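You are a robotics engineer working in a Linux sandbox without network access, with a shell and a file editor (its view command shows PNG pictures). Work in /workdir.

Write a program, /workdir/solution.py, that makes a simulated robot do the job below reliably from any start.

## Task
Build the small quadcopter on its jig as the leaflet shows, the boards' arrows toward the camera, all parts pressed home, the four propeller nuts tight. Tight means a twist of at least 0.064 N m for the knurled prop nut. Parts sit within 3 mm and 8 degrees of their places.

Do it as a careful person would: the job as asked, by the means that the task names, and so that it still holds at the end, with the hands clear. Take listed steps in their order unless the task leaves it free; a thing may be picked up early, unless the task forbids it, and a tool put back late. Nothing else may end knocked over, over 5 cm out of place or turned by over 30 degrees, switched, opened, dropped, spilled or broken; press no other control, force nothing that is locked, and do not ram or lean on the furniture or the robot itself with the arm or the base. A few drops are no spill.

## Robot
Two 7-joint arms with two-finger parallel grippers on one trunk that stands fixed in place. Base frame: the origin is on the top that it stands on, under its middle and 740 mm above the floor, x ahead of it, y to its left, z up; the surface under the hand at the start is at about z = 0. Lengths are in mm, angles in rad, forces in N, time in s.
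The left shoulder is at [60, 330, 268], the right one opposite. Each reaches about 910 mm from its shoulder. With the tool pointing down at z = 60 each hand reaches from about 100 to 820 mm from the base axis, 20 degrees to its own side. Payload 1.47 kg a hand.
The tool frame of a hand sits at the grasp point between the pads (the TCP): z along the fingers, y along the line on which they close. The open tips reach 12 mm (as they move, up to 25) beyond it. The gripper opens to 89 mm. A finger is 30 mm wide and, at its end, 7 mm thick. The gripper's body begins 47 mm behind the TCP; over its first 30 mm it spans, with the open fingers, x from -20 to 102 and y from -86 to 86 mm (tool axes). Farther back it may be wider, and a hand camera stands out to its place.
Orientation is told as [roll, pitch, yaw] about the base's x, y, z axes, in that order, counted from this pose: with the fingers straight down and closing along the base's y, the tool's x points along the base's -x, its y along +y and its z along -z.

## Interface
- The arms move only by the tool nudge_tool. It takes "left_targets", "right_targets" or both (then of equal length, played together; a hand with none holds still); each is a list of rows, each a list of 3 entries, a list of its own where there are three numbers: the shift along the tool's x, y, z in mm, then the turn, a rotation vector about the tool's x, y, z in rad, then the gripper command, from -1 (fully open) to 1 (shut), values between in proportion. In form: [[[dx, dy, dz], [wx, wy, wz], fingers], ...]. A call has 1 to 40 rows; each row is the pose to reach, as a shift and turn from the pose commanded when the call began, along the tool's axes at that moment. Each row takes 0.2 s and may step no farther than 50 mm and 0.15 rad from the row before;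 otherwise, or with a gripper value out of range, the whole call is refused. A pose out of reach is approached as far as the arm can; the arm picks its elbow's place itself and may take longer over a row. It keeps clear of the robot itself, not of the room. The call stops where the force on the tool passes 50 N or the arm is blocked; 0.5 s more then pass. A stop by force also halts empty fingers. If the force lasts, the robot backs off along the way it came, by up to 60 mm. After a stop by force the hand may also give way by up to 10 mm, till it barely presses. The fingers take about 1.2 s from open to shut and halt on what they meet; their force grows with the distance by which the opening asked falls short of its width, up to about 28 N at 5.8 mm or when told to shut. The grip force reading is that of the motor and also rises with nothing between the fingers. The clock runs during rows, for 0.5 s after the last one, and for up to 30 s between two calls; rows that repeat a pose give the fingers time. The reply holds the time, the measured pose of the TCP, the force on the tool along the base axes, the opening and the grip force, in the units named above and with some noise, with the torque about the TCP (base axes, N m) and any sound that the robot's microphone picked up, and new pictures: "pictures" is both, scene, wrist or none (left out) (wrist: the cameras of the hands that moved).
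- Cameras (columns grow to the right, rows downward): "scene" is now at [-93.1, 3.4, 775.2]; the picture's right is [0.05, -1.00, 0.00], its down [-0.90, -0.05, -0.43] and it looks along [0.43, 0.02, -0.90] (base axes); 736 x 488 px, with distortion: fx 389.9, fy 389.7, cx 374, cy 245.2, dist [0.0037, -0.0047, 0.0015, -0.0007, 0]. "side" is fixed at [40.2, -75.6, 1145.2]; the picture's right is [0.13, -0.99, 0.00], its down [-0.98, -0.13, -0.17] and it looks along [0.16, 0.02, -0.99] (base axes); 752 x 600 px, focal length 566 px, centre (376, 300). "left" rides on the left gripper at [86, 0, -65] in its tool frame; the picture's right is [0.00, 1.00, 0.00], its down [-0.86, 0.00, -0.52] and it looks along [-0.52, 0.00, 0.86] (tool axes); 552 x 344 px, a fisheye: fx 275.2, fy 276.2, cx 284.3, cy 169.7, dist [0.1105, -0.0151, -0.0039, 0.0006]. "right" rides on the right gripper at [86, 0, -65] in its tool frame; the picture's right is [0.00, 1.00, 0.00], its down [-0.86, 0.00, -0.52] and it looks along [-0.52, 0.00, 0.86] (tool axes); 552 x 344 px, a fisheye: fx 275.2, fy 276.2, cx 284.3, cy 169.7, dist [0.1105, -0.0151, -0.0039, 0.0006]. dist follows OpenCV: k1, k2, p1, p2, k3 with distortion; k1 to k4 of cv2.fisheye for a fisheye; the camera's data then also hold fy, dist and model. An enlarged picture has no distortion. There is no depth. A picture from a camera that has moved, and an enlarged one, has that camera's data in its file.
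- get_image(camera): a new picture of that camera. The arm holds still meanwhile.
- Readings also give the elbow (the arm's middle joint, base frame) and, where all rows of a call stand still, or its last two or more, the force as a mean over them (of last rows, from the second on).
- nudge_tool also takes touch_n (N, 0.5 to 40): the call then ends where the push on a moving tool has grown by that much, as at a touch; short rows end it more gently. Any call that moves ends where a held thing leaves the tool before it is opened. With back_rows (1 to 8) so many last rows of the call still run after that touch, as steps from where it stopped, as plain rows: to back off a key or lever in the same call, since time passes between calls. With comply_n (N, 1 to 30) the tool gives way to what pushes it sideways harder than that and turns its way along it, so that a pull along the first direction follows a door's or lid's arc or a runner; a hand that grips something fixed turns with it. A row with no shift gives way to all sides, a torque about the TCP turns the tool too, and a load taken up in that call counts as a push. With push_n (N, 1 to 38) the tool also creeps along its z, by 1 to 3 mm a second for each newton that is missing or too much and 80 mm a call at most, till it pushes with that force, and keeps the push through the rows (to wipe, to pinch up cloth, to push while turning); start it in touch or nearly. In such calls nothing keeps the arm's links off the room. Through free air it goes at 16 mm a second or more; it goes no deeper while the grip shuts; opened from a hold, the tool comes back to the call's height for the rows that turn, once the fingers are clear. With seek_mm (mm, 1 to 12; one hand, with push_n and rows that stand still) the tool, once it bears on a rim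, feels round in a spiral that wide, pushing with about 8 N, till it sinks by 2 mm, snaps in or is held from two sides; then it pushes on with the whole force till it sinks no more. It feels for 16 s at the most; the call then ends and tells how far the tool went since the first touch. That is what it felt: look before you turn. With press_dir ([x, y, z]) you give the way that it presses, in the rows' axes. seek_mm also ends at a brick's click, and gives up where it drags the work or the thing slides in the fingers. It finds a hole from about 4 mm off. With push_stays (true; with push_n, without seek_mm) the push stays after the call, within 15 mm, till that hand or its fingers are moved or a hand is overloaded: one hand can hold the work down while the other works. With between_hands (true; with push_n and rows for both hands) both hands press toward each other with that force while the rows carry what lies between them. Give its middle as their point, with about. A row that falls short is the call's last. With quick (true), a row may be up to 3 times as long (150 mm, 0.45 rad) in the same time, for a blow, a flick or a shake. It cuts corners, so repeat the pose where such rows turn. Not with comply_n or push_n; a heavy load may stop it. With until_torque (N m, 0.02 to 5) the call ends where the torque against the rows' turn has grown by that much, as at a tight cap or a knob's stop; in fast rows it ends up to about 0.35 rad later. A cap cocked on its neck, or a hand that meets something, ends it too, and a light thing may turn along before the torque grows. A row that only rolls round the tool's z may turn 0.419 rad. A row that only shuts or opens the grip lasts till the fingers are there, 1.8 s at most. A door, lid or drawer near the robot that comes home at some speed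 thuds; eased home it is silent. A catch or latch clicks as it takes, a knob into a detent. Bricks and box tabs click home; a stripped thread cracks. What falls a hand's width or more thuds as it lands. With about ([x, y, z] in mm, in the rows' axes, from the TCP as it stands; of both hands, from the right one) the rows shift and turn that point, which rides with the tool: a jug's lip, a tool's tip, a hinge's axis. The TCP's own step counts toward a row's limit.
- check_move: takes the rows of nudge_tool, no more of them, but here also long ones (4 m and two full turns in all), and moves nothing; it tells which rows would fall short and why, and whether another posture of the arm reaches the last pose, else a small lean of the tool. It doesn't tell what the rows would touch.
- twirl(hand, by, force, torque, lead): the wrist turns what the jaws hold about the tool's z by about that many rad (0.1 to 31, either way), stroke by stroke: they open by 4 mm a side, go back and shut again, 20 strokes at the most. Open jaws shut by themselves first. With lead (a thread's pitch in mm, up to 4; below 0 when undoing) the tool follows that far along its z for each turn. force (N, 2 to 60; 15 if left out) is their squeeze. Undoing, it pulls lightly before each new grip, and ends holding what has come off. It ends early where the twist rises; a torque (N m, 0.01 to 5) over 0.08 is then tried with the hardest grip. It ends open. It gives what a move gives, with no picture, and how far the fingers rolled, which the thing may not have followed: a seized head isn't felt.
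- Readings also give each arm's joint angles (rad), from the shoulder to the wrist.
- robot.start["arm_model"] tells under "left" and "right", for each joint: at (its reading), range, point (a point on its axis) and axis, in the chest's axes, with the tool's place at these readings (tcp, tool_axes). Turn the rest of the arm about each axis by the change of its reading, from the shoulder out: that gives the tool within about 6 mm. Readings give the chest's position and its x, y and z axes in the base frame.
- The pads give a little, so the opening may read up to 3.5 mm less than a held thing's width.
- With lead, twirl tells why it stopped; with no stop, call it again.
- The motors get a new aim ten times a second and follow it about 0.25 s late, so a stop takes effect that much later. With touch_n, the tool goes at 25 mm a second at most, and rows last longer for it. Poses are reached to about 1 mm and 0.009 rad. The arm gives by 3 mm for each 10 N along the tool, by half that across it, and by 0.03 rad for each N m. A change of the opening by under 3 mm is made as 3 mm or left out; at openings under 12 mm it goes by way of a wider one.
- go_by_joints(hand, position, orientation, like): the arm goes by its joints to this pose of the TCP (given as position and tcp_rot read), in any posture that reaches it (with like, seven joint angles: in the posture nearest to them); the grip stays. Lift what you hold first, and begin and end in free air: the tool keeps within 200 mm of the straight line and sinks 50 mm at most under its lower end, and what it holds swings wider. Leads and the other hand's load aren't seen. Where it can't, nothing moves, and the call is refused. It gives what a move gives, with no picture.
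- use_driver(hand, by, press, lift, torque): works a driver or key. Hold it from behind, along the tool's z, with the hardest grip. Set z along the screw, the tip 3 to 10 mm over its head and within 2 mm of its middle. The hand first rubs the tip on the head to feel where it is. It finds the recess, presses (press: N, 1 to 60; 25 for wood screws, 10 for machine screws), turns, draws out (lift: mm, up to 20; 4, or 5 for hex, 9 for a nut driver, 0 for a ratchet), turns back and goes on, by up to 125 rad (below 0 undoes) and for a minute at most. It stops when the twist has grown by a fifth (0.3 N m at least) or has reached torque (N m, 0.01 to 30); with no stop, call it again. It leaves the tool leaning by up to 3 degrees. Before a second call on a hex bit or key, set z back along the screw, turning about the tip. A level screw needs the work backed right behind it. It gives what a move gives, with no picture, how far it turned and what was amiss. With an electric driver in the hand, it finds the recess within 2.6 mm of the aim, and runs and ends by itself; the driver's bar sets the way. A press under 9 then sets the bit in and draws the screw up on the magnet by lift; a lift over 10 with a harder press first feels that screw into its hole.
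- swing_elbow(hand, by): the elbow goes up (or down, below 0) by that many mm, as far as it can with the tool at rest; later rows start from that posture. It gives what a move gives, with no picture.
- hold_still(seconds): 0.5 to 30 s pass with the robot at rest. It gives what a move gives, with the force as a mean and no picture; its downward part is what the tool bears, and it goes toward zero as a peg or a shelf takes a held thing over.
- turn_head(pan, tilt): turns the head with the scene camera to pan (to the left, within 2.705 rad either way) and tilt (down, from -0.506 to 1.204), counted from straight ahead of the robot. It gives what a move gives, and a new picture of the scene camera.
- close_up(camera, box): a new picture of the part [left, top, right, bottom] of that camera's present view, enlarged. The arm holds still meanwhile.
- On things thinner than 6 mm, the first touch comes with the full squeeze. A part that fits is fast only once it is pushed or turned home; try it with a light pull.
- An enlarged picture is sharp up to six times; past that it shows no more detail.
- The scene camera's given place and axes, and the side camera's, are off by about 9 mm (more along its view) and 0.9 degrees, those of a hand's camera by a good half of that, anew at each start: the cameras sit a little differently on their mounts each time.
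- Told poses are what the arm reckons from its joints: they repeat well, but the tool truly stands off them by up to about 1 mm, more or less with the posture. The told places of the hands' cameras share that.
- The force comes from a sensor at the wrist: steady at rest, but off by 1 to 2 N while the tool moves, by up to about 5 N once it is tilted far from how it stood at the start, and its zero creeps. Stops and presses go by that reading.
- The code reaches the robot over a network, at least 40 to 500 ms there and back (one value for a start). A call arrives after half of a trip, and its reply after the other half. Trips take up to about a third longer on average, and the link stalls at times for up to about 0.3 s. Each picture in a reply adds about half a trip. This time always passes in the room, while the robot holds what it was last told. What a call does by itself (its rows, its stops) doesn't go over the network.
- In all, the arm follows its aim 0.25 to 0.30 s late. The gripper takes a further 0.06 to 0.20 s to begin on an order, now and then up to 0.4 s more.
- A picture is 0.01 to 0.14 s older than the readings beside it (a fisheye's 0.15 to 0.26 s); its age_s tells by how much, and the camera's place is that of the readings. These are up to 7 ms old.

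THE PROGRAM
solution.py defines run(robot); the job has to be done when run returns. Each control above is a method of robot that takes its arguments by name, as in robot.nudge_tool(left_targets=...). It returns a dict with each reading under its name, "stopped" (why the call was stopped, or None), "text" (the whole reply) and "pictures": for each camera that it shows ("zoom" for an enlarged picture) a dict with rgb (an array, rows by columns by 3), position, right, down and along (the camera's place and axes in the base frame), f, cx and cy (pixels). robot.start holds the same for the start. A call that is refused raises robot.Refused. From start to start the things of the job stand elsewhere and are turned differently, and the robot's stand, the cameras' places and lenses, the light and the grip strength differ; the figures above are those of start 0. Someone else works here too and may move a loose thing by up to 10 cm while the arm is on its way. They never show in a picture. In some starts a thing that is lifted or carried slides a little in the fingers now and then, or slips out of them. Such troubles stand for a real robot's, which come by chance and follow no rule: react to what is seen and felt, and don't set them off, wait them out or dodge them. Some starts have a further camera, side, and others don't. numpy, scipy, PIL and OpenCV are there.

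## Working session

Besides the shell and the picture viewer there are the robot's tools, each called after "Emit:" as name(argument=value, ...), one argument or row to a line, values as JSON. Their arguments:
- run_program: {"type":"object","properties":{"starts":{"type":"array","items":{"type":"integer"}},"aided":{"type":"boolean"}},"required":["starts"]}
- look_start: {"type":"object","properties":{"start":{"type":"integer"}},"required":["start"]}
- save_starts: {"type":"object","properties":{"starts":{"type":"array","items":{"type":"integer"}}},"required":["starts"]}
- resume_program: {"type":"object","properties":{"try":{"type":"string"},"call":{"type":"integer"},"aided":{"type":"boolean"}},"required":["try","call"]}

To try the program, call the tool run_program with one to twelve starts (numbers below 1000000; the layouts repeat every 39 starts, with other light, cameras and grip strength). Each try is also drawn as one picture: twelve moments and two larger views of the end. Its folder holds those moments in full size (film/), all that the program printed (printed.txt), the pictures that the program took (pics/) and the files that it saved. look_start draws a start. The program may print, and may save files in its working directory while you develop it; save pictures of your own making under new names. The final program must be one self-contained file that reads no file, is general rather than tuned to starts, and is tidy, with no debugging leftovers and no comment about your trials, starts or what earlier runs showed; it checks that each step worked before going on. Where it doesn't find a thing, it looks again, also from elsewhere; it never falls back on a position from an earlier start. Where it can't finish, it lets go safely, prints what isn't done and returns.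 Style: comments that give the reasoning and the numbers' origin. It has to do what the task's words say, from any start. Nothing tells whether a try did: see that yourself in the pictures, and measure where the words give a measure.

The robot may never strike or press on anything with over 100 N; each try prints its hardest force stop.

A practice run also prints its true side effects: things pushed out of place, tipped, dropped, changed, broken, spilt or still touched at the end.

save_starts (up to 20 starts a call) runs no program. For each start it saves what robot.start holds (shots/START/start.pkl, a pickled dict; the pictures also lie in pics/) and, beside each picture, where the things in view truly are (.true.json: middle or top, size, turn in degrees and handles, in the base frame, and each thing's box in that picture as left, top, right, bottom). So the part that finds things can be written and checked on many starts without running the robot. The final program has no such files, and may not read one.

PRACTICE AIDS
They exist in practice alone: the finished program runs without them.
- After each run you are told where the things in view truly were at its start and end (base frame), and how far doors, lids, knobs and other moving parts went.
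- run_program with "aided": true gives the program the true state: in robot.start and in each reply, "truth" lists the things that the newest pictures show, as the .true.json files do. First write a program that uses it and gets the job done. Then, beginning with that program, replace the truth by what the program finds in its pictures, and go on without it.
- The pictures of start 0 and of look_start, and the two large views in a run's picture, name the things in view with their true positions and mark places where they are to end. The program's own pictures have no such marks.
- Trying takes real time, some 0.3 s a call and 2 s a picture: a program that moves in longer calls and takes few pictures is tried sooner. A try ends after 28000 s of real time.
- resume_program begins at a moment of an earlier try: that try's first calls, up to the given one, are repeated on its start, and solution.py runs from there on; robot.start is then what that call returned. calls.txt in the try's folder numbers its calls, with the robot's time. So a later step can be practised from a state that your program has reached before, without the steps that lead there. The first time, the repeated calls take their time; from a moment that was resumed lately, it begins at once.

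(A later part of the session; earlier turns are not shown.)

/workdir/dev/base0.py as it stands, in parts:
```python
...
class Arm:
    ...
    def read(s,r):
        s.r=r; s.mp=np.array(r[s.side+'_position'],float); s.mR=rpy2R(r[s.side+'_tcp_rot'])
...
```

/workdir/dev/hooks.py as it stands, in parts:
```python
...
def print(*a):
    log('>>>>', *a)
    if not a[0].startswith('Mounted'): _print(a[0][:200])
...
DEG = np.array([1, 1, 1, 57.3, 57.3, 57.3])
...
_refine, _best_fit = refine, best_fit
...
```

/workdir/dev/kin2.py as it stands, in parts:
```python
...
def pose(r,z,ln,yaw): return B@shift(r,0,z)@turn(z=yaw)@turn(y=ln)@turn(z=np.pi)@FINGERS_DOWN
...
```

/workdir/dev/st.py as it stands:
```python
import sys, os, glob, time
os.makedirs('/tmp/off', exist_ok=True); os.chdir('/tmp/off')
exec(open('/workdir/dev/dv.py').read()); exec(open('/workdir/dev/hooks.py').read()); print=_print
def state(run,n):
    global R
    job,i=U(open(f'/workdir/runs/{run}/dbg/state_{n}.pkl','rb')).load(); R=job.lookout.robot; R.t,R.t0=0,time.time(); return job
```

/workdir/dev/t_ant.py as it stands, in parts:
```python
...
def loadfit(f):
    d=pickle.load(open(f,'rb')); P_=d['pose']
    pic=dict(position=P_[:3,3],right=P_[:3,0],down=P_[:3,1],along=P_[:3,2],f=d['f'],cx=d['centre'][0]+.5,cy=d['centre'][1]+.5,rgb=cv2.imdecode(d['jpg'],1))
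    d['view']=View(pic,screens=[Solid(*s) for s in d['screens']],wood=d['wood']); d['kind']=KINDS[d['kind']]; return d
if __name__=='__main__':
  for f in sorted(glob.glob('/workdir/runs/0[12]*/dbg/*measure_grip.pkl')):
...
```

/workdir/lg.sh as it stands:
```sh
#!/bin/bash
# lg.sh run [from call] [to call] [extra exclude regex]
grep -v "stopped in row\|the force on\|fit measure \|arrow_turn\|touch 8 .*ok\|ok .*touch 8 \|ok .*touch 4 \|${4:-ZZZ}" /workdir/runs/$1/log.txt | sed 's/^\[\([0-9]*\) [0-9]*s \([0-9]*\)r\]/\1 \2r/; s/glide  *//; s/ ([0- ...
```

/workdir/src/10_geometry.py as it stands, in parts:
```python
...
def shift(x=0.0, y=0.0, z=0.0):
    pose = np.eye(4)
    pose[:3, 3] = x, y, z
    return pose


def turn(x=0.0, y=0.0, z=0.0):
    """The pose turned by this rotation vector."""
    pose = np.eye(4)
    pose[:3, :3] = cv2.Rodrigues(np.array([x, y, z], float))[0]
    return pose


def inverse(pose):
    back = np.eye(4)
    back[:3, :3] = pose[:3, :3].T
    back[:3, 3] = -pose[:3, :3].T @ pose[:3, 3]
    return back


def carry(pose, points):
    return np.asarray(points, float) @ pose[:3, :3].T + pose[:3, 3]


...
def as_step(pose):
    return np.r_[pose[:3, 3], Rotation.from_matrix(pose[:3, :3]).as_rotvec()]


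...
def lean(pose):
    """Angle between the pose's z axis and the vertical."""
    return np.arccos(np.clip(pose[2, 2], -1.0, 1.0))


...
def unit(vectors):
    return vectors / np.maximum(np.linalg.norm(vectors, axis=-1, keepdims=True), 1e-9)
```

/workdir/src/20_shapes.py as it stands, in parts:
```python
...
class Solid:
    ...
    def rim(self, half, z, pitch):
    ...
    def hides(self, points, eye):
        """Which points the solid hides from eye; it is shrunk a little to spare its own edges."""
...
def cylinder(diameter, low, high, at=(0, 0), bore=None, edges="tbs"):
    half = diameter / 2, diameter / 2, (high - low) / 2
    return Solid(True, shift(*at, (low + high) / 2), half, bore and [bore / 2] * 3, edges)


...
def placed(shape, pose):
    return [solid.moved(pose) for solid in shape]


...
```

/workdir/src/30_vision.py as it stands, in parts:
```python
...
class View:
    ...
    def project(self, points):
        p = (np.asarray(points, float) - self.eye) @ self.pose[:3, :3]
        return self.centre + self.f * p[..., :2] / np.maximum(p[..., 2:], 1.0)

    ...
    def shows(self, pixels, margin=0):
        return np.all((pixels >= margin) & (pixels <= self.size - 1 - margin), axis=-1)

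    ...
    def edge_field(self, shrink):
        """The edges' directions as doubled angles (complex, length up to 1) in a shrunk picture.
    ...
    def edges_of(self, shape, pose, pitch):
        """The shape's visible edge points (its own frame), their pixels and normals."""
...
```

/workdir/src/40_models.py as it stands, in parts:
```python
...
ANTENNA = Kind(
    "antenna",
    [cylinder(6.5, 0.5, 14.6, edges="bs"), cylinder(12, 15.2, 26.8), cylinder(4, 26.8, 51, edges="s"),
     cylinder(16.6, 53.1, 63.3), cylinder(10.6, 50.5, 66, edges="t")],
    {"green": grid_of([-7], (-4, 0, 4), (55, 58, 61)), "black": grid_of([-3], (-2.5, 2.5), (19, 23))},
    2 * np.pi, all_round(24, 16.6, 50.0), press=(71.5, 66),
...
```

View /workdir/v/b.png

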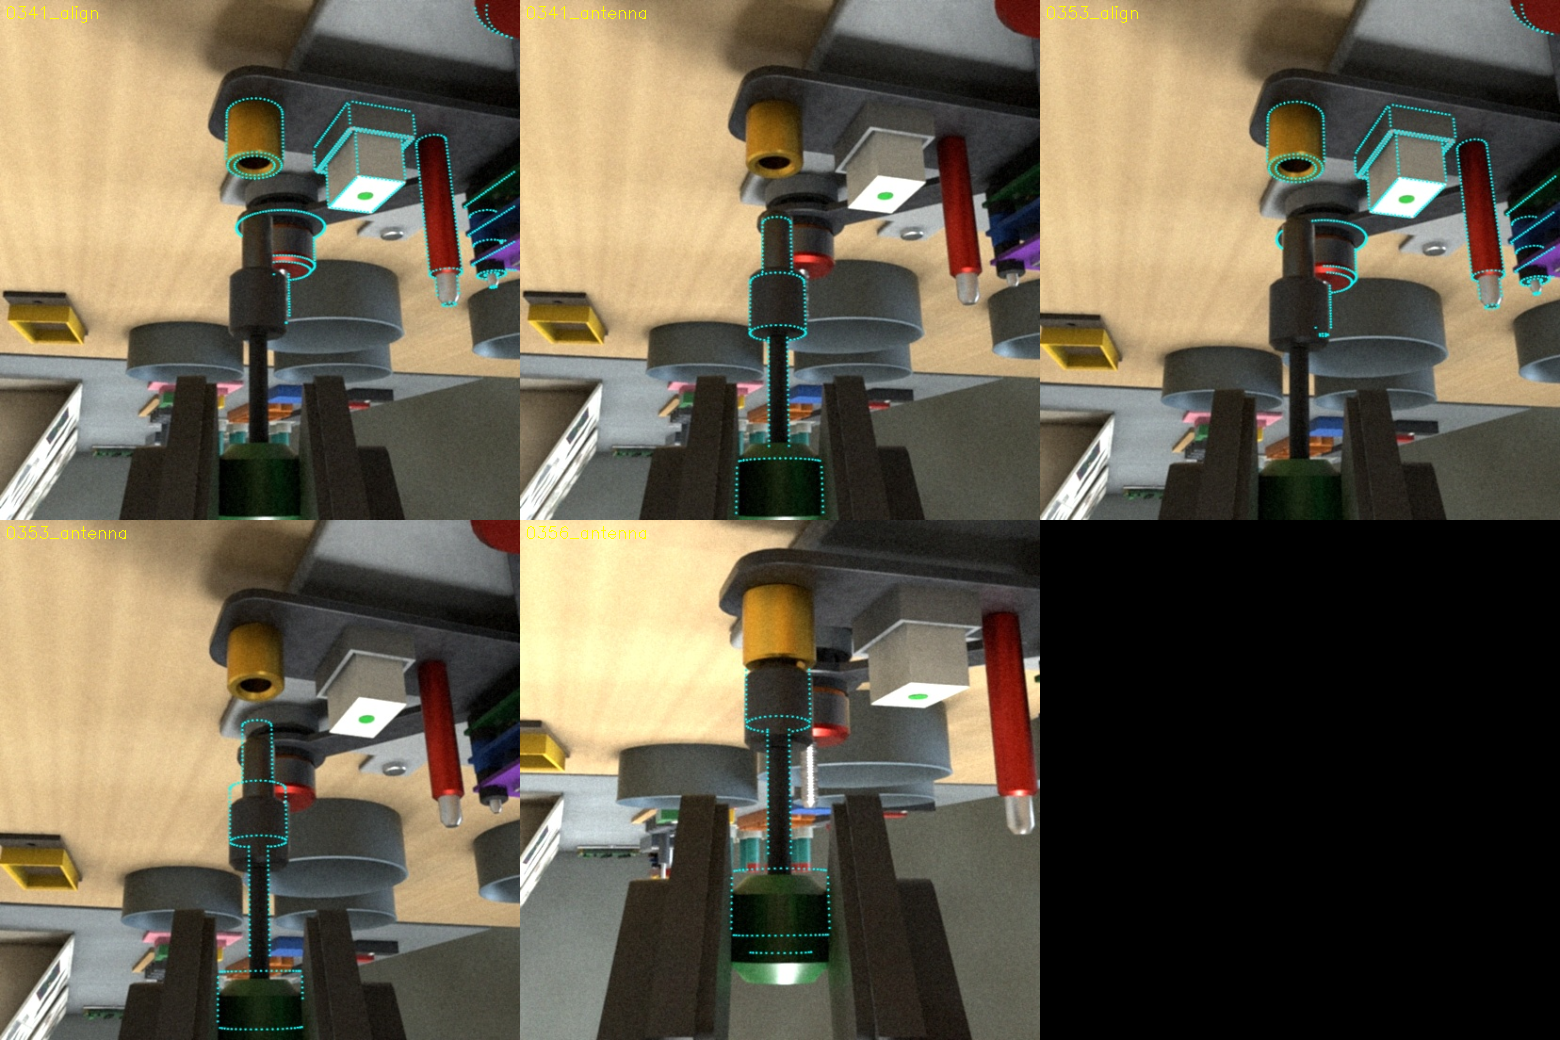

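View /workdir/v/a.png

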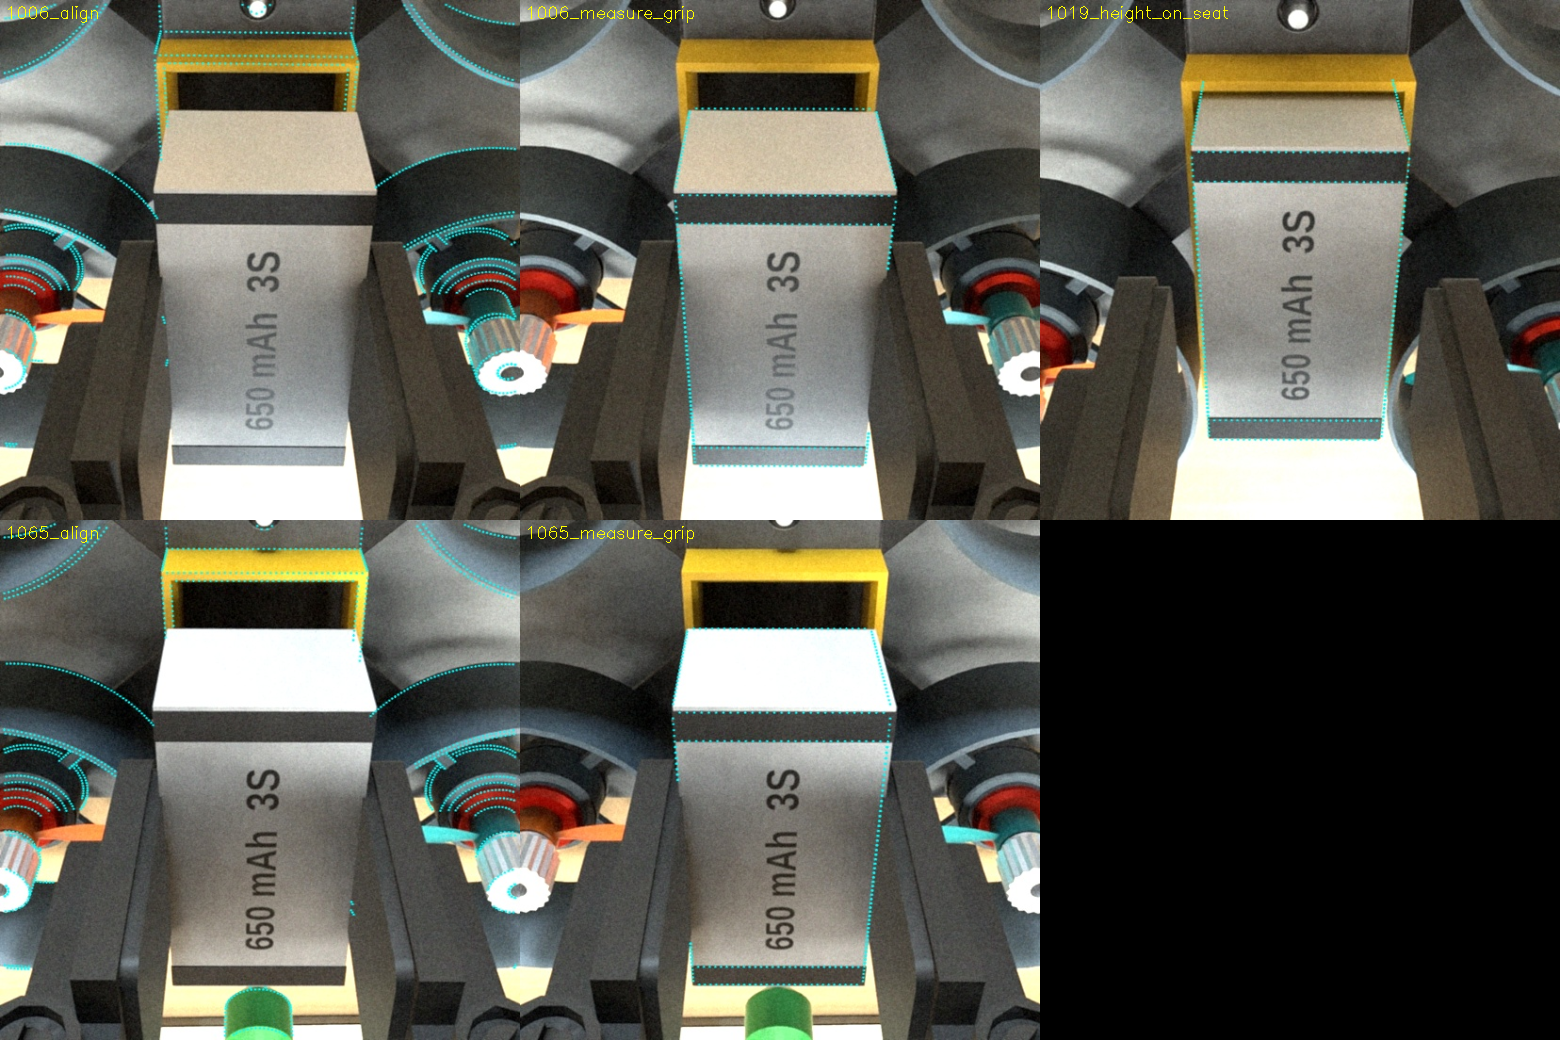

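```bash
cd /workdir; export OMP_NUM_THREADS=1 OPENBLAS_NUM_THREADS=1; cat > dev/t_ant3.py <<'E'
src=open('/workdir/dev/t_ant.py').read().split("if __name__")[0]; exec(src)
for run in sorted(glob.glob('/workdir/runs/02[5-9]*')):
  g0=None; last=-99
  for f in sorted(glob.glob(run+'/dbg/*_antenna.pkl')):
    d=loadfit(f); view,pads,expected=d['view'],d['axes'],d['poses'][0]
    n=int(f[-16:-12])
    if n-last>6: g0=inverse(expected)@pads
    last=n; expected=pads@inverse(g0)
    if lean(expected)>.5: continue
    poses = [shift(z=-drop) @ pads @ turn(y=swing) @ inverse(pads) @ expected
                 for drop in (0, 2, 4) for swing in (0, -0.07, 0.07, -0.15, 0.15, -0.23, 0.23)]
    fits = [_refine([view], ANTENNA.shape, expected, (1.2, 0.5, 1.2, 0.01, 0.1, 0.002), pads, start) for start in poses]
    def step(fit): return as_step(inverse(pads)@fit.pose@inverse(expected)@pads)*DEG
    tr=[t for t in d['truth'] or [] if 'antenna' in t['name']]
    print(f[14:-12], 'true tilt', tr and tr[0].get('tilt'), 'prior err', carry(expected,ANTENNA.middle)-tr[0]["centre"] if tr else '')
    seen=[]
    for fit in [fits[0]]+sorted(fits,key=lambda f:-f.share):
        s=step(fit)
        if any(np.abs(s-o).max()<1 for o in seen) or len(seen)>2: continue
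        seen.append(s); print(f'      {fit.share:.2f}',s[[0,1,2,4]],'tip',(fit.pose-expected)[:3,3], carry(fit.pose,ANTENNA.middle)-tr[0]["centre"] if tr else '')
E
python3 dev/t_ant3.py
```

```text
025_start53/dbg/0076 true tilt 1 prior err [0.2  0.29 0.57]
      0.74 [ 0.36 -0.16 -0.61 -1.3 ] tip [0.2  0.44 0.45] [0.15 0.01 1.01]
      0.74 [-1.09 -0.2   0.28 -0.69] tip [0.72 1.46 0.58] [0.86 1.33 1.15]
      0.68 [ 0.49 -0.12  2.37 -4.58] tip [ 2.42  4.52 -1.32] [ 1.43  2.44 -0.86]
025_start53/dbg/0079 true tilt 1 prior err [ 0.06 -0.23  0.49]
      0.75 [-0.71 -0.16 -0.04  0.93] tip [-0.08 -0.3   0.35] [ 0.28 -0.08  0.83]
      0.78 [-0.25 -0.19 -0.4  -0.47] tip [0.22 0.29 0.54] [ 0.22 -0.22  1.02]
      0.77 [ 2.45 -0.1   3.33 -4.12] tip [ 1.86  3.32 -3.4 ] [ 0.81  0.97 -3.  ]
025_start55/dbg/0096 true tilt 1 prior err [ 0.28 -0.47  0.22]
      0.81 [-1.73 -0.31  1.55  2.24] tip [ 0.4   0.37 -0.39] [ 0.56  1.19 -0.2 ]
      0.79 [ 0.38 -0.14 -0.18 -3.23] tip [0.45 2.42 0.42] [0.56 0.07 0.59]
      0.72 [-0.51 -0.25  0.48  2.84] tip [ 0.52 -1.78 -0.38] [ 0.61 -0.61 -0.21]
025_start55/dbg/0099 true tilt 2 prior err [ 0.07 -0.4   0.82]
      0.86 [-0.33 -0.4   0.84 -0.09] tip [ 0.78  0.91 -0.4 ] [0.6  0.46 0.42]
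      0.78 [-1.01 -0.43  1.41  1.77] tip [ 0.75  0.18 -0.67] [0.59 0.8  0.18]
      0.73 [ 0.27 -0.39  0.51 -3.67] tip [0.68 3.33 0.17] [0.58 0.8  0.83]
025_start57/dbg/0079 true tilt 0 prior err [-0.82 -0.83 -1.06]
      0.78 [-0.69  0.04  0.58 -0.3 ] tip [0.67 0.97 0.03] [-0.32  0.04 -1.03]
      0.69 [-0.54 -0.07  3.06 -3.59] tip [ 2.57  4.87 -1.41] [ 0.81  2.18 -2.53]
      0.68 [-1.11 -0.01  0.71  5.04] tip [-1.41 -2.86 -0.41] [-0.91 -1.08 -1.6 ]
025_start57/dbg/0082 true tilt 0 prior err [-1.32 -0.87  0.03]
      0.75 [-0.71  0.34  0.3   1.  ] tip [-0.22 -0.05  0.07] [-1.36 -0.36  0.09]
      0.80 [-0.35  0.37  0.06 -2.21] tip [0.95 2.05 0.54] [-1.1   0.11  0.54]
      0.79 [-0.15  0.37 -0.4   4.92] tip [-2.31 -3.9  -0.16] [-2.38 -2.21 -0.25]
025_start75/dbg/0050 true tilt 4 prior err [-2.51 -2.92  1.29]
      0.73 [-0.35 -0.57  0.7  -1.42] tip [ 2.14  1.1  -0.09] [-1.18 -2.33  1.18]
      0.80 [-1.38 -0.5   2.74 -1.6 ] tip [ 3.18  3.09 -0.99] [-0.23 -0.41  0.27]
      0.78 [ 1.54 -0.51 -0.91 -4.74] tip [2.36 1.44 0.62] [-1.9  -3.67  1.78]
025_start75/dbg/0053 true tilt 1 prior err [-1.1  -1.89  1.53]
      0.68 [ 0.46 -0.3   0.62 -1.53] tip [ 1.1   0.98 -0.56] [-0.53 -1.64  0.98]
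      0.69 [-1.01 -0.42  1.7   3.45] tip [-0.16 -1.28 -1.09] [-0.39 -1.37  0.34]
      0.66 [ 2.37 -0.3   2.76  0.1 ] tip [ 0.31 -0.45 -3.65] [-0.89 -2.22 -2.12]
026_start61/dbg/0422 true tilt [] prior err 
      0.79 [ 0.85 -0.93 -0.45 -0.92] tip [-0.11 -0.67 -0.04] 
      0.71 [-0.46 -0.94  0.81  2.1 ] tip [-0.97 -0.69 -0.61] 
      0.68 [ 2.6  -0.91  0.05 -4.92] tip [ 2.36 -0.58 -0.78] 
026_start61/dbg/0425 true tilt [] prior err 
      0.82 [-0.29 -0.56  0.39  0.81] tip [-0.23 -0.57 -0.23] 
      0.80 [-0.47 -0.49  0.69 -1.83] tip [ 2.44 -0.55  0.02] 
      0.77 [-0.   -0.56  0.12  1.84] tip [-1.54 -0.59 -0.31] 
026_start68/dbg/0750 true tilt [] prior err 
      0.75 [-0.3   0.47  1.38  0.25] tip [-0.37  0.74 -1.06] 
      0.70 [-0.96  0.48  1.95  1.69] tip [-0.39  0.34 -1.4 ] 
      0.62 [-1.17  0.51  2.08 -4.9 ] tip [-0.75  6.32 -0.21] 
026_start68/dbg/0753 true tilt [] prior err 
      0.74 [ 0.74  0.22  0.29 -1.48] tip [-0.37  0.79 -0.38] 
      0.61 [ 0.78  0.25 -0.02  5.23] tip [-0.16 -5.3  -1.02] 
      0.59 [ 2.56  0.2   0.44 -0.05] tip [-0.36 -1.92 -1.71] 
028_start58/dbg/0371 true tilt [] prior err 
      0.74 [ 0.42 -0.32  0.2  -1.72] tip [ 1.07 -0.71 -0.16] 
      0.76 [-1.03 -0.11  1.51  1.39] tip [ 0.38 -0.45 -0.71] 
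      0.70 [ 0.51 -0.36  0.11 -4.36] tip [ 3.03 -1.59  0.35] 
028_start58/dbg/0374 true tilt [] prior err 
      0.83 [ 0.85 -0.33 -0.25 -2.46] tip [ 1.18 -0.54  0.08] 
      0.75 [ 0.23 -0.28  0.3   0.49] tip [-0.35  0.21 -0.45] 
      0.74 [ 0.84 -0.31 -0.35  5.55] tip [-5.12  2.51 -0.93] 
028_start65/dbg/0381 true tilt [] prior err 
      0.78 [-2.19  0.06  1.55  2.88] tip [ 0.15  0.07 -0.17] 
      0.76 [-1.64  0.06  1.88  6.65] tip [-1.42 -3.14 -1.01] 
      0.67 [ 0.7  -0.09  2.18 -0.62] tip [ 0.62  1.22 -2.05] 
028_start65/dbg/0384 true tilt [] prior err 
      0.73 [ 0.8   0.06  0.12 -2.46] tip [ 0.79  1.41 -0.12] 
      0.76 [-0.33  0.08  2.78 10.36] tip [-3.24 -6.27 -2.93] 
      0.76 [-0.71  0.02  1.33  2.59] tip [-0.44 -0.73 -0.94] 
028_start72/dbg/0325 true tilt [] prior err 
      0.69 [-1.23  0.25  0.67  1.45] tip [ 0.27 -0.02  0.06] 
      0.74 [-0.58  0.26 -0.36 -0.91] tip [ 0.54 -0.91  0.78] 
      0.70 [ 2.05  0.28  0.68 -8.34] tip [ 1.92 -5.76 -0.11] 
028_start72/dbg/0328 true tilt [] prior err 
      0.70 [-0.28  0.23 -0.44  2.01] tip [-0.13  1.88  0.28] 
      0.79 [0.02 0.27 2.76 0.93] tip [ 0.48 -0.76 -2.3 ] 
      0.74 [2.1  0.31 3.47 0.02] tip [ 0.35 -0.4  -4.03] 
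028_start73/dbg/0341 true tilt [] prior err 
      0.77 [-1.9   0.38  1.6   2.55] tip [ 0.17  0.24 -0.37] 
      0.80 [ 1.19  0.28  0.85 -3.1 ] tip [ 0.02  2.32 -0.87] 
      0.78 [-1.33  0.28  1.17 12.53] tip [ 0.51 -9.33 -0.71] 
028_start73/dbg/0345 true tilt [] prior err 
      0.78 [-0.7   0.21  0.58  1.48] tip [ 0.21 -0.4  -0.19] 
      0.78 [-0.01  0.09  0.22  6.72] tip [ 0.34 -5.83 -0.49] 
      0.76 [-0.08  0.2   1.81  2.15] tip [ 0.22 -0.77 -1.59] 
028_start73/dbg/0349 true tilt [] prior err 
      0.78 [-1.63  0.42  1.22  2.64] tip [ 0.12 -0.29 -0.25] 
      0.77 [ 1.46  0.32  0.58 -3.12] tip [-0.08  1.92 -0.91] 
      0.75 [-0.13  0.2   0.2   7.29] tip [ 0.12 -6.24 -0.49] 
028_start73/dbg/0353 true tilt [] prior err 
      0.73 [-0.95  0.52  0.54  2.33] tip [-0.08 -0.98 -0.09] 
      0.84 [-0.54  0.58  2.24  2.5 ] tip [-0.05 -0.43 -1.7 ] 
      0.76 [ 1.37  0.43  0.76 -2.6 ] tip [-0.31  1.63 -1.08] 
028_start73/dbg/0356 true tilt [] prior err 
      0.74 [-1.42  0.38  0.82  3.12] tip [ 0.18 -1.11 -0.19] 
      0.76 [ 0.65  0.33  1.43 -1.66] tip [-0.07  1.92 -1.14] 
      0.76 [ 2.13  0.34  3.72 -1.21] tip [-0.02  2.   -3.93] 
```

```bash
cd /workdir; W=170 ./lg.sh 024_start75 490 570 | grep -v 'stopped in row' | head -50; ls runs/024_start75/dbg | sed -n '/^05[0-6]/p' | tr '\n' ' '; cat src/20_shapes.py | sed -n 1,155p
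```

```text
490 1087r fit pick 0.85 [-0.05 -2.39 -0.05 -0.03 -0.01 0.04] colour 1.00
494 1092r pick width 16.5 force 28.0
499 1105r fit measure_grip 0.67 [-0.13 -0.45 0.65 -0.31 -0.18 0.4 ] colour 0.00
499 1105r fit align 0.54 [-0.16 0.2 -0.2 -0.05 -0.01 0.64] 
501 1112r stop touch 8 off [ 0.3 0.03 10.58] F [0.3, -1.5, 4.0] w 16.5 sq 28.1
504 1117r fit height_on_seat 0.13 [ 0.31 -0.24 -0.13 0.13 -0.45 0. ] colour 0.00
506 1120r >>>> The antenna did not go down; leading it on anew.
507 1121r >>>> Trying anew: the antenna has slipped out.
511 1127r look_round right [481. 243. 8.] oran[426,119,20]82 ante[481,243,8]100 batt[529,171,12]85
520 1150r >>>> Trying anew: the antenna cannot be made out.
530 1171r take_in_scene ante[526,295,7]67 batt[530,173,12]82 deck[531,495,7]90 guar[377,433,15]79 nut[106,131,7]90 nut[348,-93,7]89 nut[80,-76,7]86 nut[224,87,7]86 oran[4
532 1179r look_round left [526. 295. 7.] batt[530,173,12]82 ante[523,294,7]74
535 1187r next_move left ante[523,294,8]74 cost 6.1 w 16.6 margin 5.0 lean 0.83->0.68 goal [481.67 242.43 21.4 ] seat
541 1197r fit pick 0.85 [ 0.41 0.09 0.05 0.02 -0.01 -0. ] colour 1.00
546 1202r pick width 16.5 force 28.0
550 1213r fit measure_grip 0.59 [ 0.21 -0.47 0. 0.08 0.07 -0.07] colour 0.00
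550 1213r fit align 0.90 [ 0.35 0.24 0.04 -0. -0.02 0.06] 
552 1220r stop touch 8 off [0.38 0.19 7.86] F [-2.9, 2.2, 1.7] w 16.5 sq 27.9
555 1226r fit height_on_seat 0.36 [-0.31 1.42 -1.51 0.07 0.43 -0. ] colour 0.00
557 1230r >>>> The antenna did not go down; leading it on anew.
558 1231r >>>> Trying anew: the antenna has slipped out.
562 1237r look_round left [481. 245. 8.] oran[426,119,20]82 ante[481,245,8]100 batt[528,172,12]80 ante[478,197,7]50
569 1256r >>>> Trying anew: the antenna cannot be made out.
0504_height_on_seat.jpg 0504_height_on_seat.pkl 0512_measure.jpg 0514_measure.jpg 0516_measure.jpg 0520_measure.jpg 0533_measure.jpg 0535_measure.jpg 0541_pick.jpg 0541_pick.pkl 0550_align.jpg 0550_measure_grip.jpg 0550_measure_grip.pkl 0555_height_on_seat.jpg 0555_height_on_seat.pkl 0563_measure.jpg 0565_measure.jpg 0567_measure.jpg 0569_measure.jpg # ---------------------------------------------------------------------------------------------
# Shapes: every thing is a few boxes and cylinders. They give the edges to look for in a picture,
# tell which edges are hidden, and serve for the clearance checks.
# ---------------------------------------------------------------------------------------------

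CORNERS = (1, 1), (1, -1), (-1, -1), (-1, 1)


class Solid:
    """A box or cylinder, maybe with a bore, along the z of its own pose.

    edges names those that show in pictures: t(op), b(ottom), s(ides), h (the bore's upper rim).
    """

    def __init__(self, is_round, pose, half, bore, edges):
        self.is_round, self.pose, self.edges = is_round, pose, edges
        self.half = np.array(half, float)
        self.bore = None if bore is None else np.array(bore, float)
        self.back = inverse(pose)

    def moved(self, pose):
        return Solid(self.is_round, pose @ self.pose, self.half, self.bore, self.edges)

    def corners(self, margin=0.0):
        """The corners of its hull; a cylinder counts as a twelve-sided prism."""
        angle = np.arange(12) * np.pi / 6
        base = np.c_[np.cos(angle), np.sin(angle)] if self.is_round else np.array(CORNERS)
        return carry(self.pose, np.vstack([np.insert(base, 2, z, 1) for z in (-1, 1)])
                     * (self.half + margin))

    def rim(self, half, z, pitch):
        if self.is_round:
            count = max(8, int(2 * np.pi * half[0] / pitch))
            angle = np.arange(count) * 2 * np.pi / count
            c, s = np.cos(angle), np.sin(angle)
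            return [(np.c_[half[0] * c, half[0] * s, np.full(count, z)], np.c_[-s, c, 0 * c])]
        corners = [(half[0] * a, half[1] * b, z) for a, b in ((1, 1), (-1, 1), (-1, -1), (1, -1))]
        return [self._line(corners[i - 1], corners[i], pitch) for i in range(4)]

    @staticmethod
    def _line(start, end, pitch):
        along = np.subtract(end, start)
        count = max(1, int(np.linalg.norm(along) / pitch - 0.37))
        share = (np.arange(count)[:, None] + 1.0) / (count + 1)
        return start + share * along, np.tile(unit(along), (count, 1))

    def outline(self, eye, pitch):
        """Points on the edges, and the edges' directions, as seen from eye."""
        x, y, z = self.half
        curves = []
        if "t" in self.edges:
            curves += self.rim(self.half, z, pitch)
        if "b" in self.edges:
            curves += self.rim(self.half, -z, pitch)
        if "h" in self.edges:
            curves += self.rim(self.bore, z, pitch)
        if "s" in self.edges:
            feet = [(x, y), (-x, y), (-x, -y), (x, -y)]
            if self.is_round:
                ex, ey, _ = carry(self.back, eye)
                spread = np.arccos(min(1.0, x / max(np.hypot(ex, ey), 1e-6)))
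                feet = [(x * np.cos(a), x * np.sin(a))
                        for a in np.arctan2(ey, ex) + np.array([spread, -spread])]
            curves += [self._line((a, b, -z), (a, b, z), pitch) for a, b in feet]
        return [(carry(self.pose, p), t @ self.pose[:3, :3].T) for p, t in curves]

    def _crossing(self, half, start, ray):
        """Where rays enter and leave the endless prism of this cross-section."""
        if self.is_round:
            a = (ray[:, :2] ** 2).sum(1) + 1e-12
            b = (ray[:, :2] * start[:, :2]).sum(1)
            root = b * b - a * ((start[:, :2] ** 2).sum(1) - half[0] ** 2)
            gap = np.sqrt(np.abs(root)) * np.sign(root)
            return (-b - gap) / a, (-b + gap) / a
        ends = (np.array([-1, 1])[:, None, None] * half[:2] - start[:, :2]) / ray[:, :2]
        return ends.min(0).max(1), ends.max(0).min(1)

    def hides(self, points, eye):
        """Which points the solid hides from eye; it is shrunk a little to spare its own edges."""
        start = carry(self.back, points)
        ray = carry(self.back, eye) - start + 1e-9
        near, far = self._crossing(self.half - 0.05, start, ray)
        ends = (np.array([[-1], [1]]) * (self.half[2] - 0.05) - start[:, 2]) / ray[:, 2]
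        near = np.maximum(np.maximum(near, ends.min(0)), 0.0)
        far = np.minimum(np.minimum(far, ends.max(0)), 1.0)
        hit = near < far
        if self.bore is not None:
            enter, leave = self._crossing(self.bore + 0.05, start, ray)
            hit &= (enter > near) | (leave < far)
        return hit

    def distance(self, points):
        """How far points lie outside the solid (below 0: inside)."""
        p = np.abs(carry(self.back, points))
        if self.is_round:
            radial = np.hypot(p[:, 0], p[:, 1])
            out = np.c_[radial - self.half[0], p[:, 2] - self.half[2]]
            if self.bore is not None:
                out[:, 0] = np.maximum(out[:, 0], self.bore[0] - radial)
        else:
            out = p - self.half
        return np.linalg.norm(np.maximum(out, 0), axis=1) + np.minimum(out.max(1), 0)


def box(length, width, low, high, at=(0, 0), wall=None, edges="tbs"):
    half = np.array([length / 2, width / 2, (high - low) / 2])
    bore = None if wall is None else half - wall
    return Solid(False, shift(*at, (low + high) / 2), half, bore, edges)


def cylinder(diameter, low, high, at=(0, 0), bore=None, edges="tbs"):
    half = diameter / 2, diameter / 2, (high - low) / 2
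    return Solid(True, shift(*at, (low + high) / 2), half, bore and [bore / 2] * 3, edges)


def rod(start, end, diameter):
    """A cylinder between two points, reaching a radius beyond each."""
    along = np.subtract(end, start, dtype=float)
    tip = unit(np.cross([0, 0, 1], along + 1e-6)) * np.arccos(unit(along)[2])
    solid = cylinder(diameter, -diameter / 2, np.linalg.norm(along) + diameter / 2)
    return solid.moved(shift(*start) @ turn(*tip))


def placed(shape, pose):
    return [solid.moved(pose) for solid in shape]


def cloud_of(shape, pitch=2.0):
    """Points all over a shape's surface, about pitch apart."""
    points = []
    for solid in shape:
        spans = [np.linspace(-half, half, int(2 * half / pitch) + 2) for half in solid.half]
        inside = np.stack(np.meshgrid(*spans), -1).reshape(-1, 3)
        if solid.is_round:
            radius = np.hypot(inside[:, :1], inside[:, 1:2]) + 1e-9
            inside[:, :2] *= np.clip(radius, 0 if solid.bore is None else solid.bore[0],
                                     solid.half[0]) / radius
        elif solid.bore is not None:
            inside = inside[(np.abs(inside[:, :2]) >= solid.bore[:2]).any(1)]
        inside = carry(solid.pose, inside)
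        inside = inside[solid.distance(inside) > -0.1]
        points.append(inside[np.unique(np.rint(inside * 1.5 / pitch), axis=0, return_index=True)[1]])
    return np.vstack(points)


def visible_edges(shape, eye, pitch, screens=()):
    """Edge points and directions of a shape that eye sees; screens are other solids in the way."""
    curves = [curve for solid in shape for curve in solid.outline(eye, pitch)]
    points, tangents = (np.vstack(column) for column in zip(*curves))
    seen = np.ones(len(points), bool)
    for solid in list(shape) + list(screens):
        seen &= ~solid.hides(points, eye)
    return points, tangents, seen
```

```bash
cd /workdir; export OMP_NUM_THREADS=1 OPENBLAS_NUM_THREADS=1; cat > dev/t_ant4.py <<'E'
src=open('/workdir/dev/t_ant.py').read().split("if __name__")[0]; exec(src)
cases=[]
for run in sorted(glob.glob('/workdir/runs/02[4-9]*')):
  g0=None; last=-99
  for f in sorted(glob.glob(run+'/dbg/*_antenna.pkl'))+([run+'/dbg/0550_measure_grip.pkl'] if '024_start75' in run else []):
    d=loadfit(f); view,pads,expected=d['view'],d['axes'],d['poses'][0]
    n=int(f.split('/')[-1][:4])
    if n-last>6: g0=inverse(expected)@pads
    last=n; expected=pads@inverse(g0)
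    if lean(expected)>.5: continue
    tr=[t for t in d.get('truth') or [] if 'antenna' in t['name']]
    cases.append((f[14:34],view,pads,expected,tr))
if __name__=='__main__':
  ims=[]
  for name,view,pads,expected,tr in [c for c in cases if any(k in c[0]+'' for k in sys.argv[1:])]:
    im = np.clip(view.rgb * min(3.5, 130 / view.rgb.mean()), 0, 255).astype(np.uint8)
    im=(255*(im/255)**.6).astype(np.uint8)
    u=int(view.project(carry(expected,[0,0,30]))[0]); im2=im.copy()
    for uu, v in view.edges_of(ANTENNA.shape, expected, 1.5)[1]: cv2.circle(im2, (int(uu * 16), int(v * 16)), 10, (0, 255, 255), -1, cv2.LINE_AA, 4)
    u=np.clip(u,60,490); ims.append(cv2.resize(np.hstack([im[:,u-55:u+55],im2[:,u-55:u+55]]),None,fx=1.7,fy=1.7,interpolation=cv2.INTER_CUBIC)); print(name)
  cv2.imwrite('/workdir/v/a.png',np.hstack(ims[:5])[...,::-1])
E
python3 dev/t_ant4.py 024_start75 025_start75 028_start65
```

```text
024_start75/dbg/0550
025_start75/dbg/0050
025_start75/dbg/0053
028_start65/dbg/0381
028_start65/dbg/0384
```

View /workdir/v/a.png

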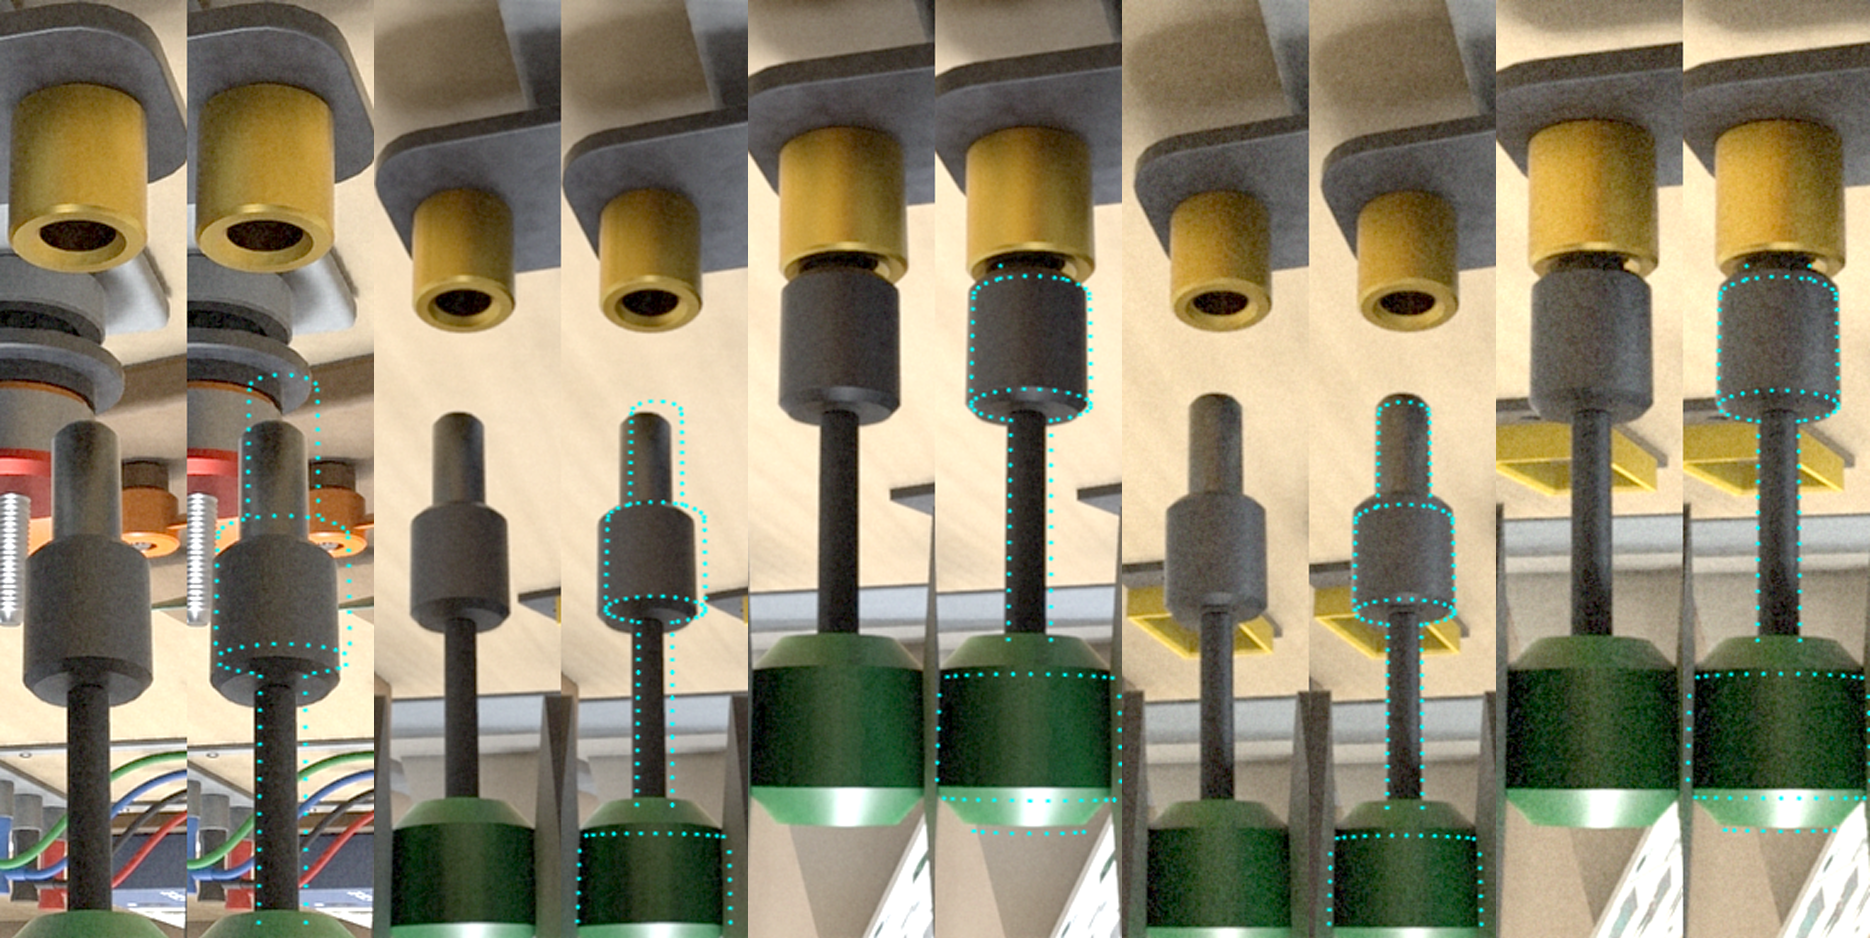

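```bash
cd /workdir; export OMP_NUM_THREADS=1 OPENBLAS_NUM_THREADS=1; cat > dev/t_ant5.py <<'E'
exec(open('/workdir/dev/t_ant4.py').read().split("if __name__")[0])
good=[c for c in cases if 'start75' not in c[0]]
rims=dict(tip=[0.2,4.0],plug=[1.4,6.5],cb0=[14.2,9.6],cb=[15.4,12],ct=[26.8,12],ct0=[28.0,9.6],neck=[50.2,11],hb=[52.9,16.6],ht=[63,16.6],top=[65.6,11])
def model(r):
    return [cylinder(r['tip'][1],r['tip'][0],3,edges='b'),cylinder(r['plug'][1],r['plug'][0],14.2,edges='s'),cylinder(r['cb0'][1],r['cb0'][0],16,edges='b'),
      cylinder(r['cb'][1],r['cb'][0],r['ct'][0]),cylinder(r['ct0'][1],26,r['ct0'][0],edges='t'),cylinder(4,r['ct0'][0],50,edges='s'),
      cylinder(r['neck'][1],r['neck'][0],54,edges='b'),cylinder(r['hb'][1],r['hb'][0],r['ht'][0]),cylinder(r['top'][1],62,r['top'][0],edges='t')]
poses=[c[3] for c in good]
for it in range(3):
    shape=model(rims)
    fits=[_refine([v],shape,e,(.5,.5,.5,.01,.004,.002),pads,p) for (n,v,pads,e,tr),p in zip(good,poses)]; poses=[f.pose for f in fits]
    print('share',np.mean([f.share for f in fits]),'mean step',np.mean([as_step(inverse(c[3])@p) for c,p in zip(good,poses)],0)*DEG)
    for k,(z0,d0) in rims.items():
        best=[]
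        for z in z0+np.arange(-1.2,1.21,.2):
          for d in (d0+np.arange(-1.5,1.6,.5) if k in('tip','cb0','ct0','neck','top') else [d0]):
            s=0;n=0
            for (nm,v,*_),p in zip(good,poses):
                pts,tan=cylinder(d,z,z+.01).rim([d/2],0,.7)[0]; pts=pts+[0,0,z0]; eye=carry(inverse(p),v.eye)
                ref=pts*[d0/d,d0/d,1]; seen=np.ones(len(pts),bool)
                for so in shape+placed(v.screens,inverse(p)): seen&=~so.hides(ref,eye)
                pts[:,2]=z; px=v.project(carry(p,pts)); run=unit(v.project(carry(p,pts+.05*tan))-px); seen&=v.shows(px,3)
                u=np.rint(px[seen]).astype(int); nr=run[seen][:,::-1]*[1,-1]
                s+=(v.edge_field(1)[u[:,1],u[:,0]]*(nr[:,0]-1j*nr[:,1])**2).real.sum(); n+=seen.sum()
            best.append((s/max(n,1),z,d,n))
        b=max(best); rims[k]=[b[1],b[2]]; print('   ',k,np.array(b))
E
time python3 dev/t_ant5.py
```

```text
Traceback (most recent call last):
  File "/workdir/dev/t_ant5.py", line 1, in <module>
    exec(open('/workdir/dev/t_ant4.py').read().split("if __name__")[0])
    ~~~~^^^^^^^^^^^^^^^^^^^^^^^^^^^^^^^^^^^^^^^^^^^^^^^^^^^^^^^^^^^^^^^
  File "<string>", line 1
    src=open('/workdir/dev/t_ant.py').read().split("
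                                                   ^
SyntaxError: unterminated string literal (detected at line 1)

real	0m0.053s
user	0m0.044s
sys	0m0.008s
```

```bash
cd /workdir; export OMP_NUM_THREADS=1 OPENBLAS_NUM_THREADS=1; sed -i "1s/.*/exec(open('\/workdir\/dev\/t_ant4.py').read().rsplit('if __name__',1)[0])/" dev/t_ant5.py; time python3 dev/t_ant5.py
```

```text
share 0.7148269083228811 mean step [-0.24 -0.09  0.05 -0.12  0.03 -0.09]
    tip [  0.48   0.4    5.5  149.  ]
    plug [  0.45   1.     6.5  192.  ]
    cb0 [  0.42  15.    11.1  492.  ]
    cb [  0.45  15.4   12.   588.  ]
    ct [  0.29  27.    12.   777.  ]
    ct0 [  0.33  28.2   10.1  813.  ]
    neck [  0.4  50.2  11.  546. ]
    hb [  0.21  52.9   16.6  802.  ]
    ht [  0.45  63.    16.6  562.  ]
    top [  0.63  66.     9.5  228.  ]
share 0.7896885827613696 mean step [-0.27 -0.07  0.06 -0.08  0.05 -0.06]
    tip [  0.56   0.2    4.5  107.  ]
    plug [  0.5   0.8   6.5 192. ]
    cb0 [  0.47  15.2   11.6  453.  ]
    cb [  0.54  15.4   12.   588.  ]
    ct [  0.34  27.    12.   754.  ]
    ct0 [  0.39  28.2   10.1  824.  ]
    neck [  0.52  50.    10.   483.  ]
    hb [  0.3  52.9  16.6 799. ]
    ht [  0.51  63.    16.6  642.  ]
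    top [  0.68  66.    10.   237.  ]
share 0.7990580769813168 mean step [-0.41 -0.07  0.09 -0.08  0.09 -0.06]
    tip [ 0.53 -0.2   3.   46.  ]
    plug [  0.5   0.8   6.5 192. ]
    cb0 [  0.49  15.2   11.6  476.  ]
    cb [  0.55  15.4   12.   588.  ]
    ct [  0.35  27.    12.   754.  ]
    ct0 [  0.4  28.2  10.1 824. ]
    neck [  0.52  50.    10.   487.  ]
    hb [  0.3  52.9  16.6 798. ]
    ht [  0.51  63.    16.6  599.  ]
    top [  0.67  66.     9.5  228.  ]
real	1m12.707s
user	1m12.371s
sys	0m0.308s
```

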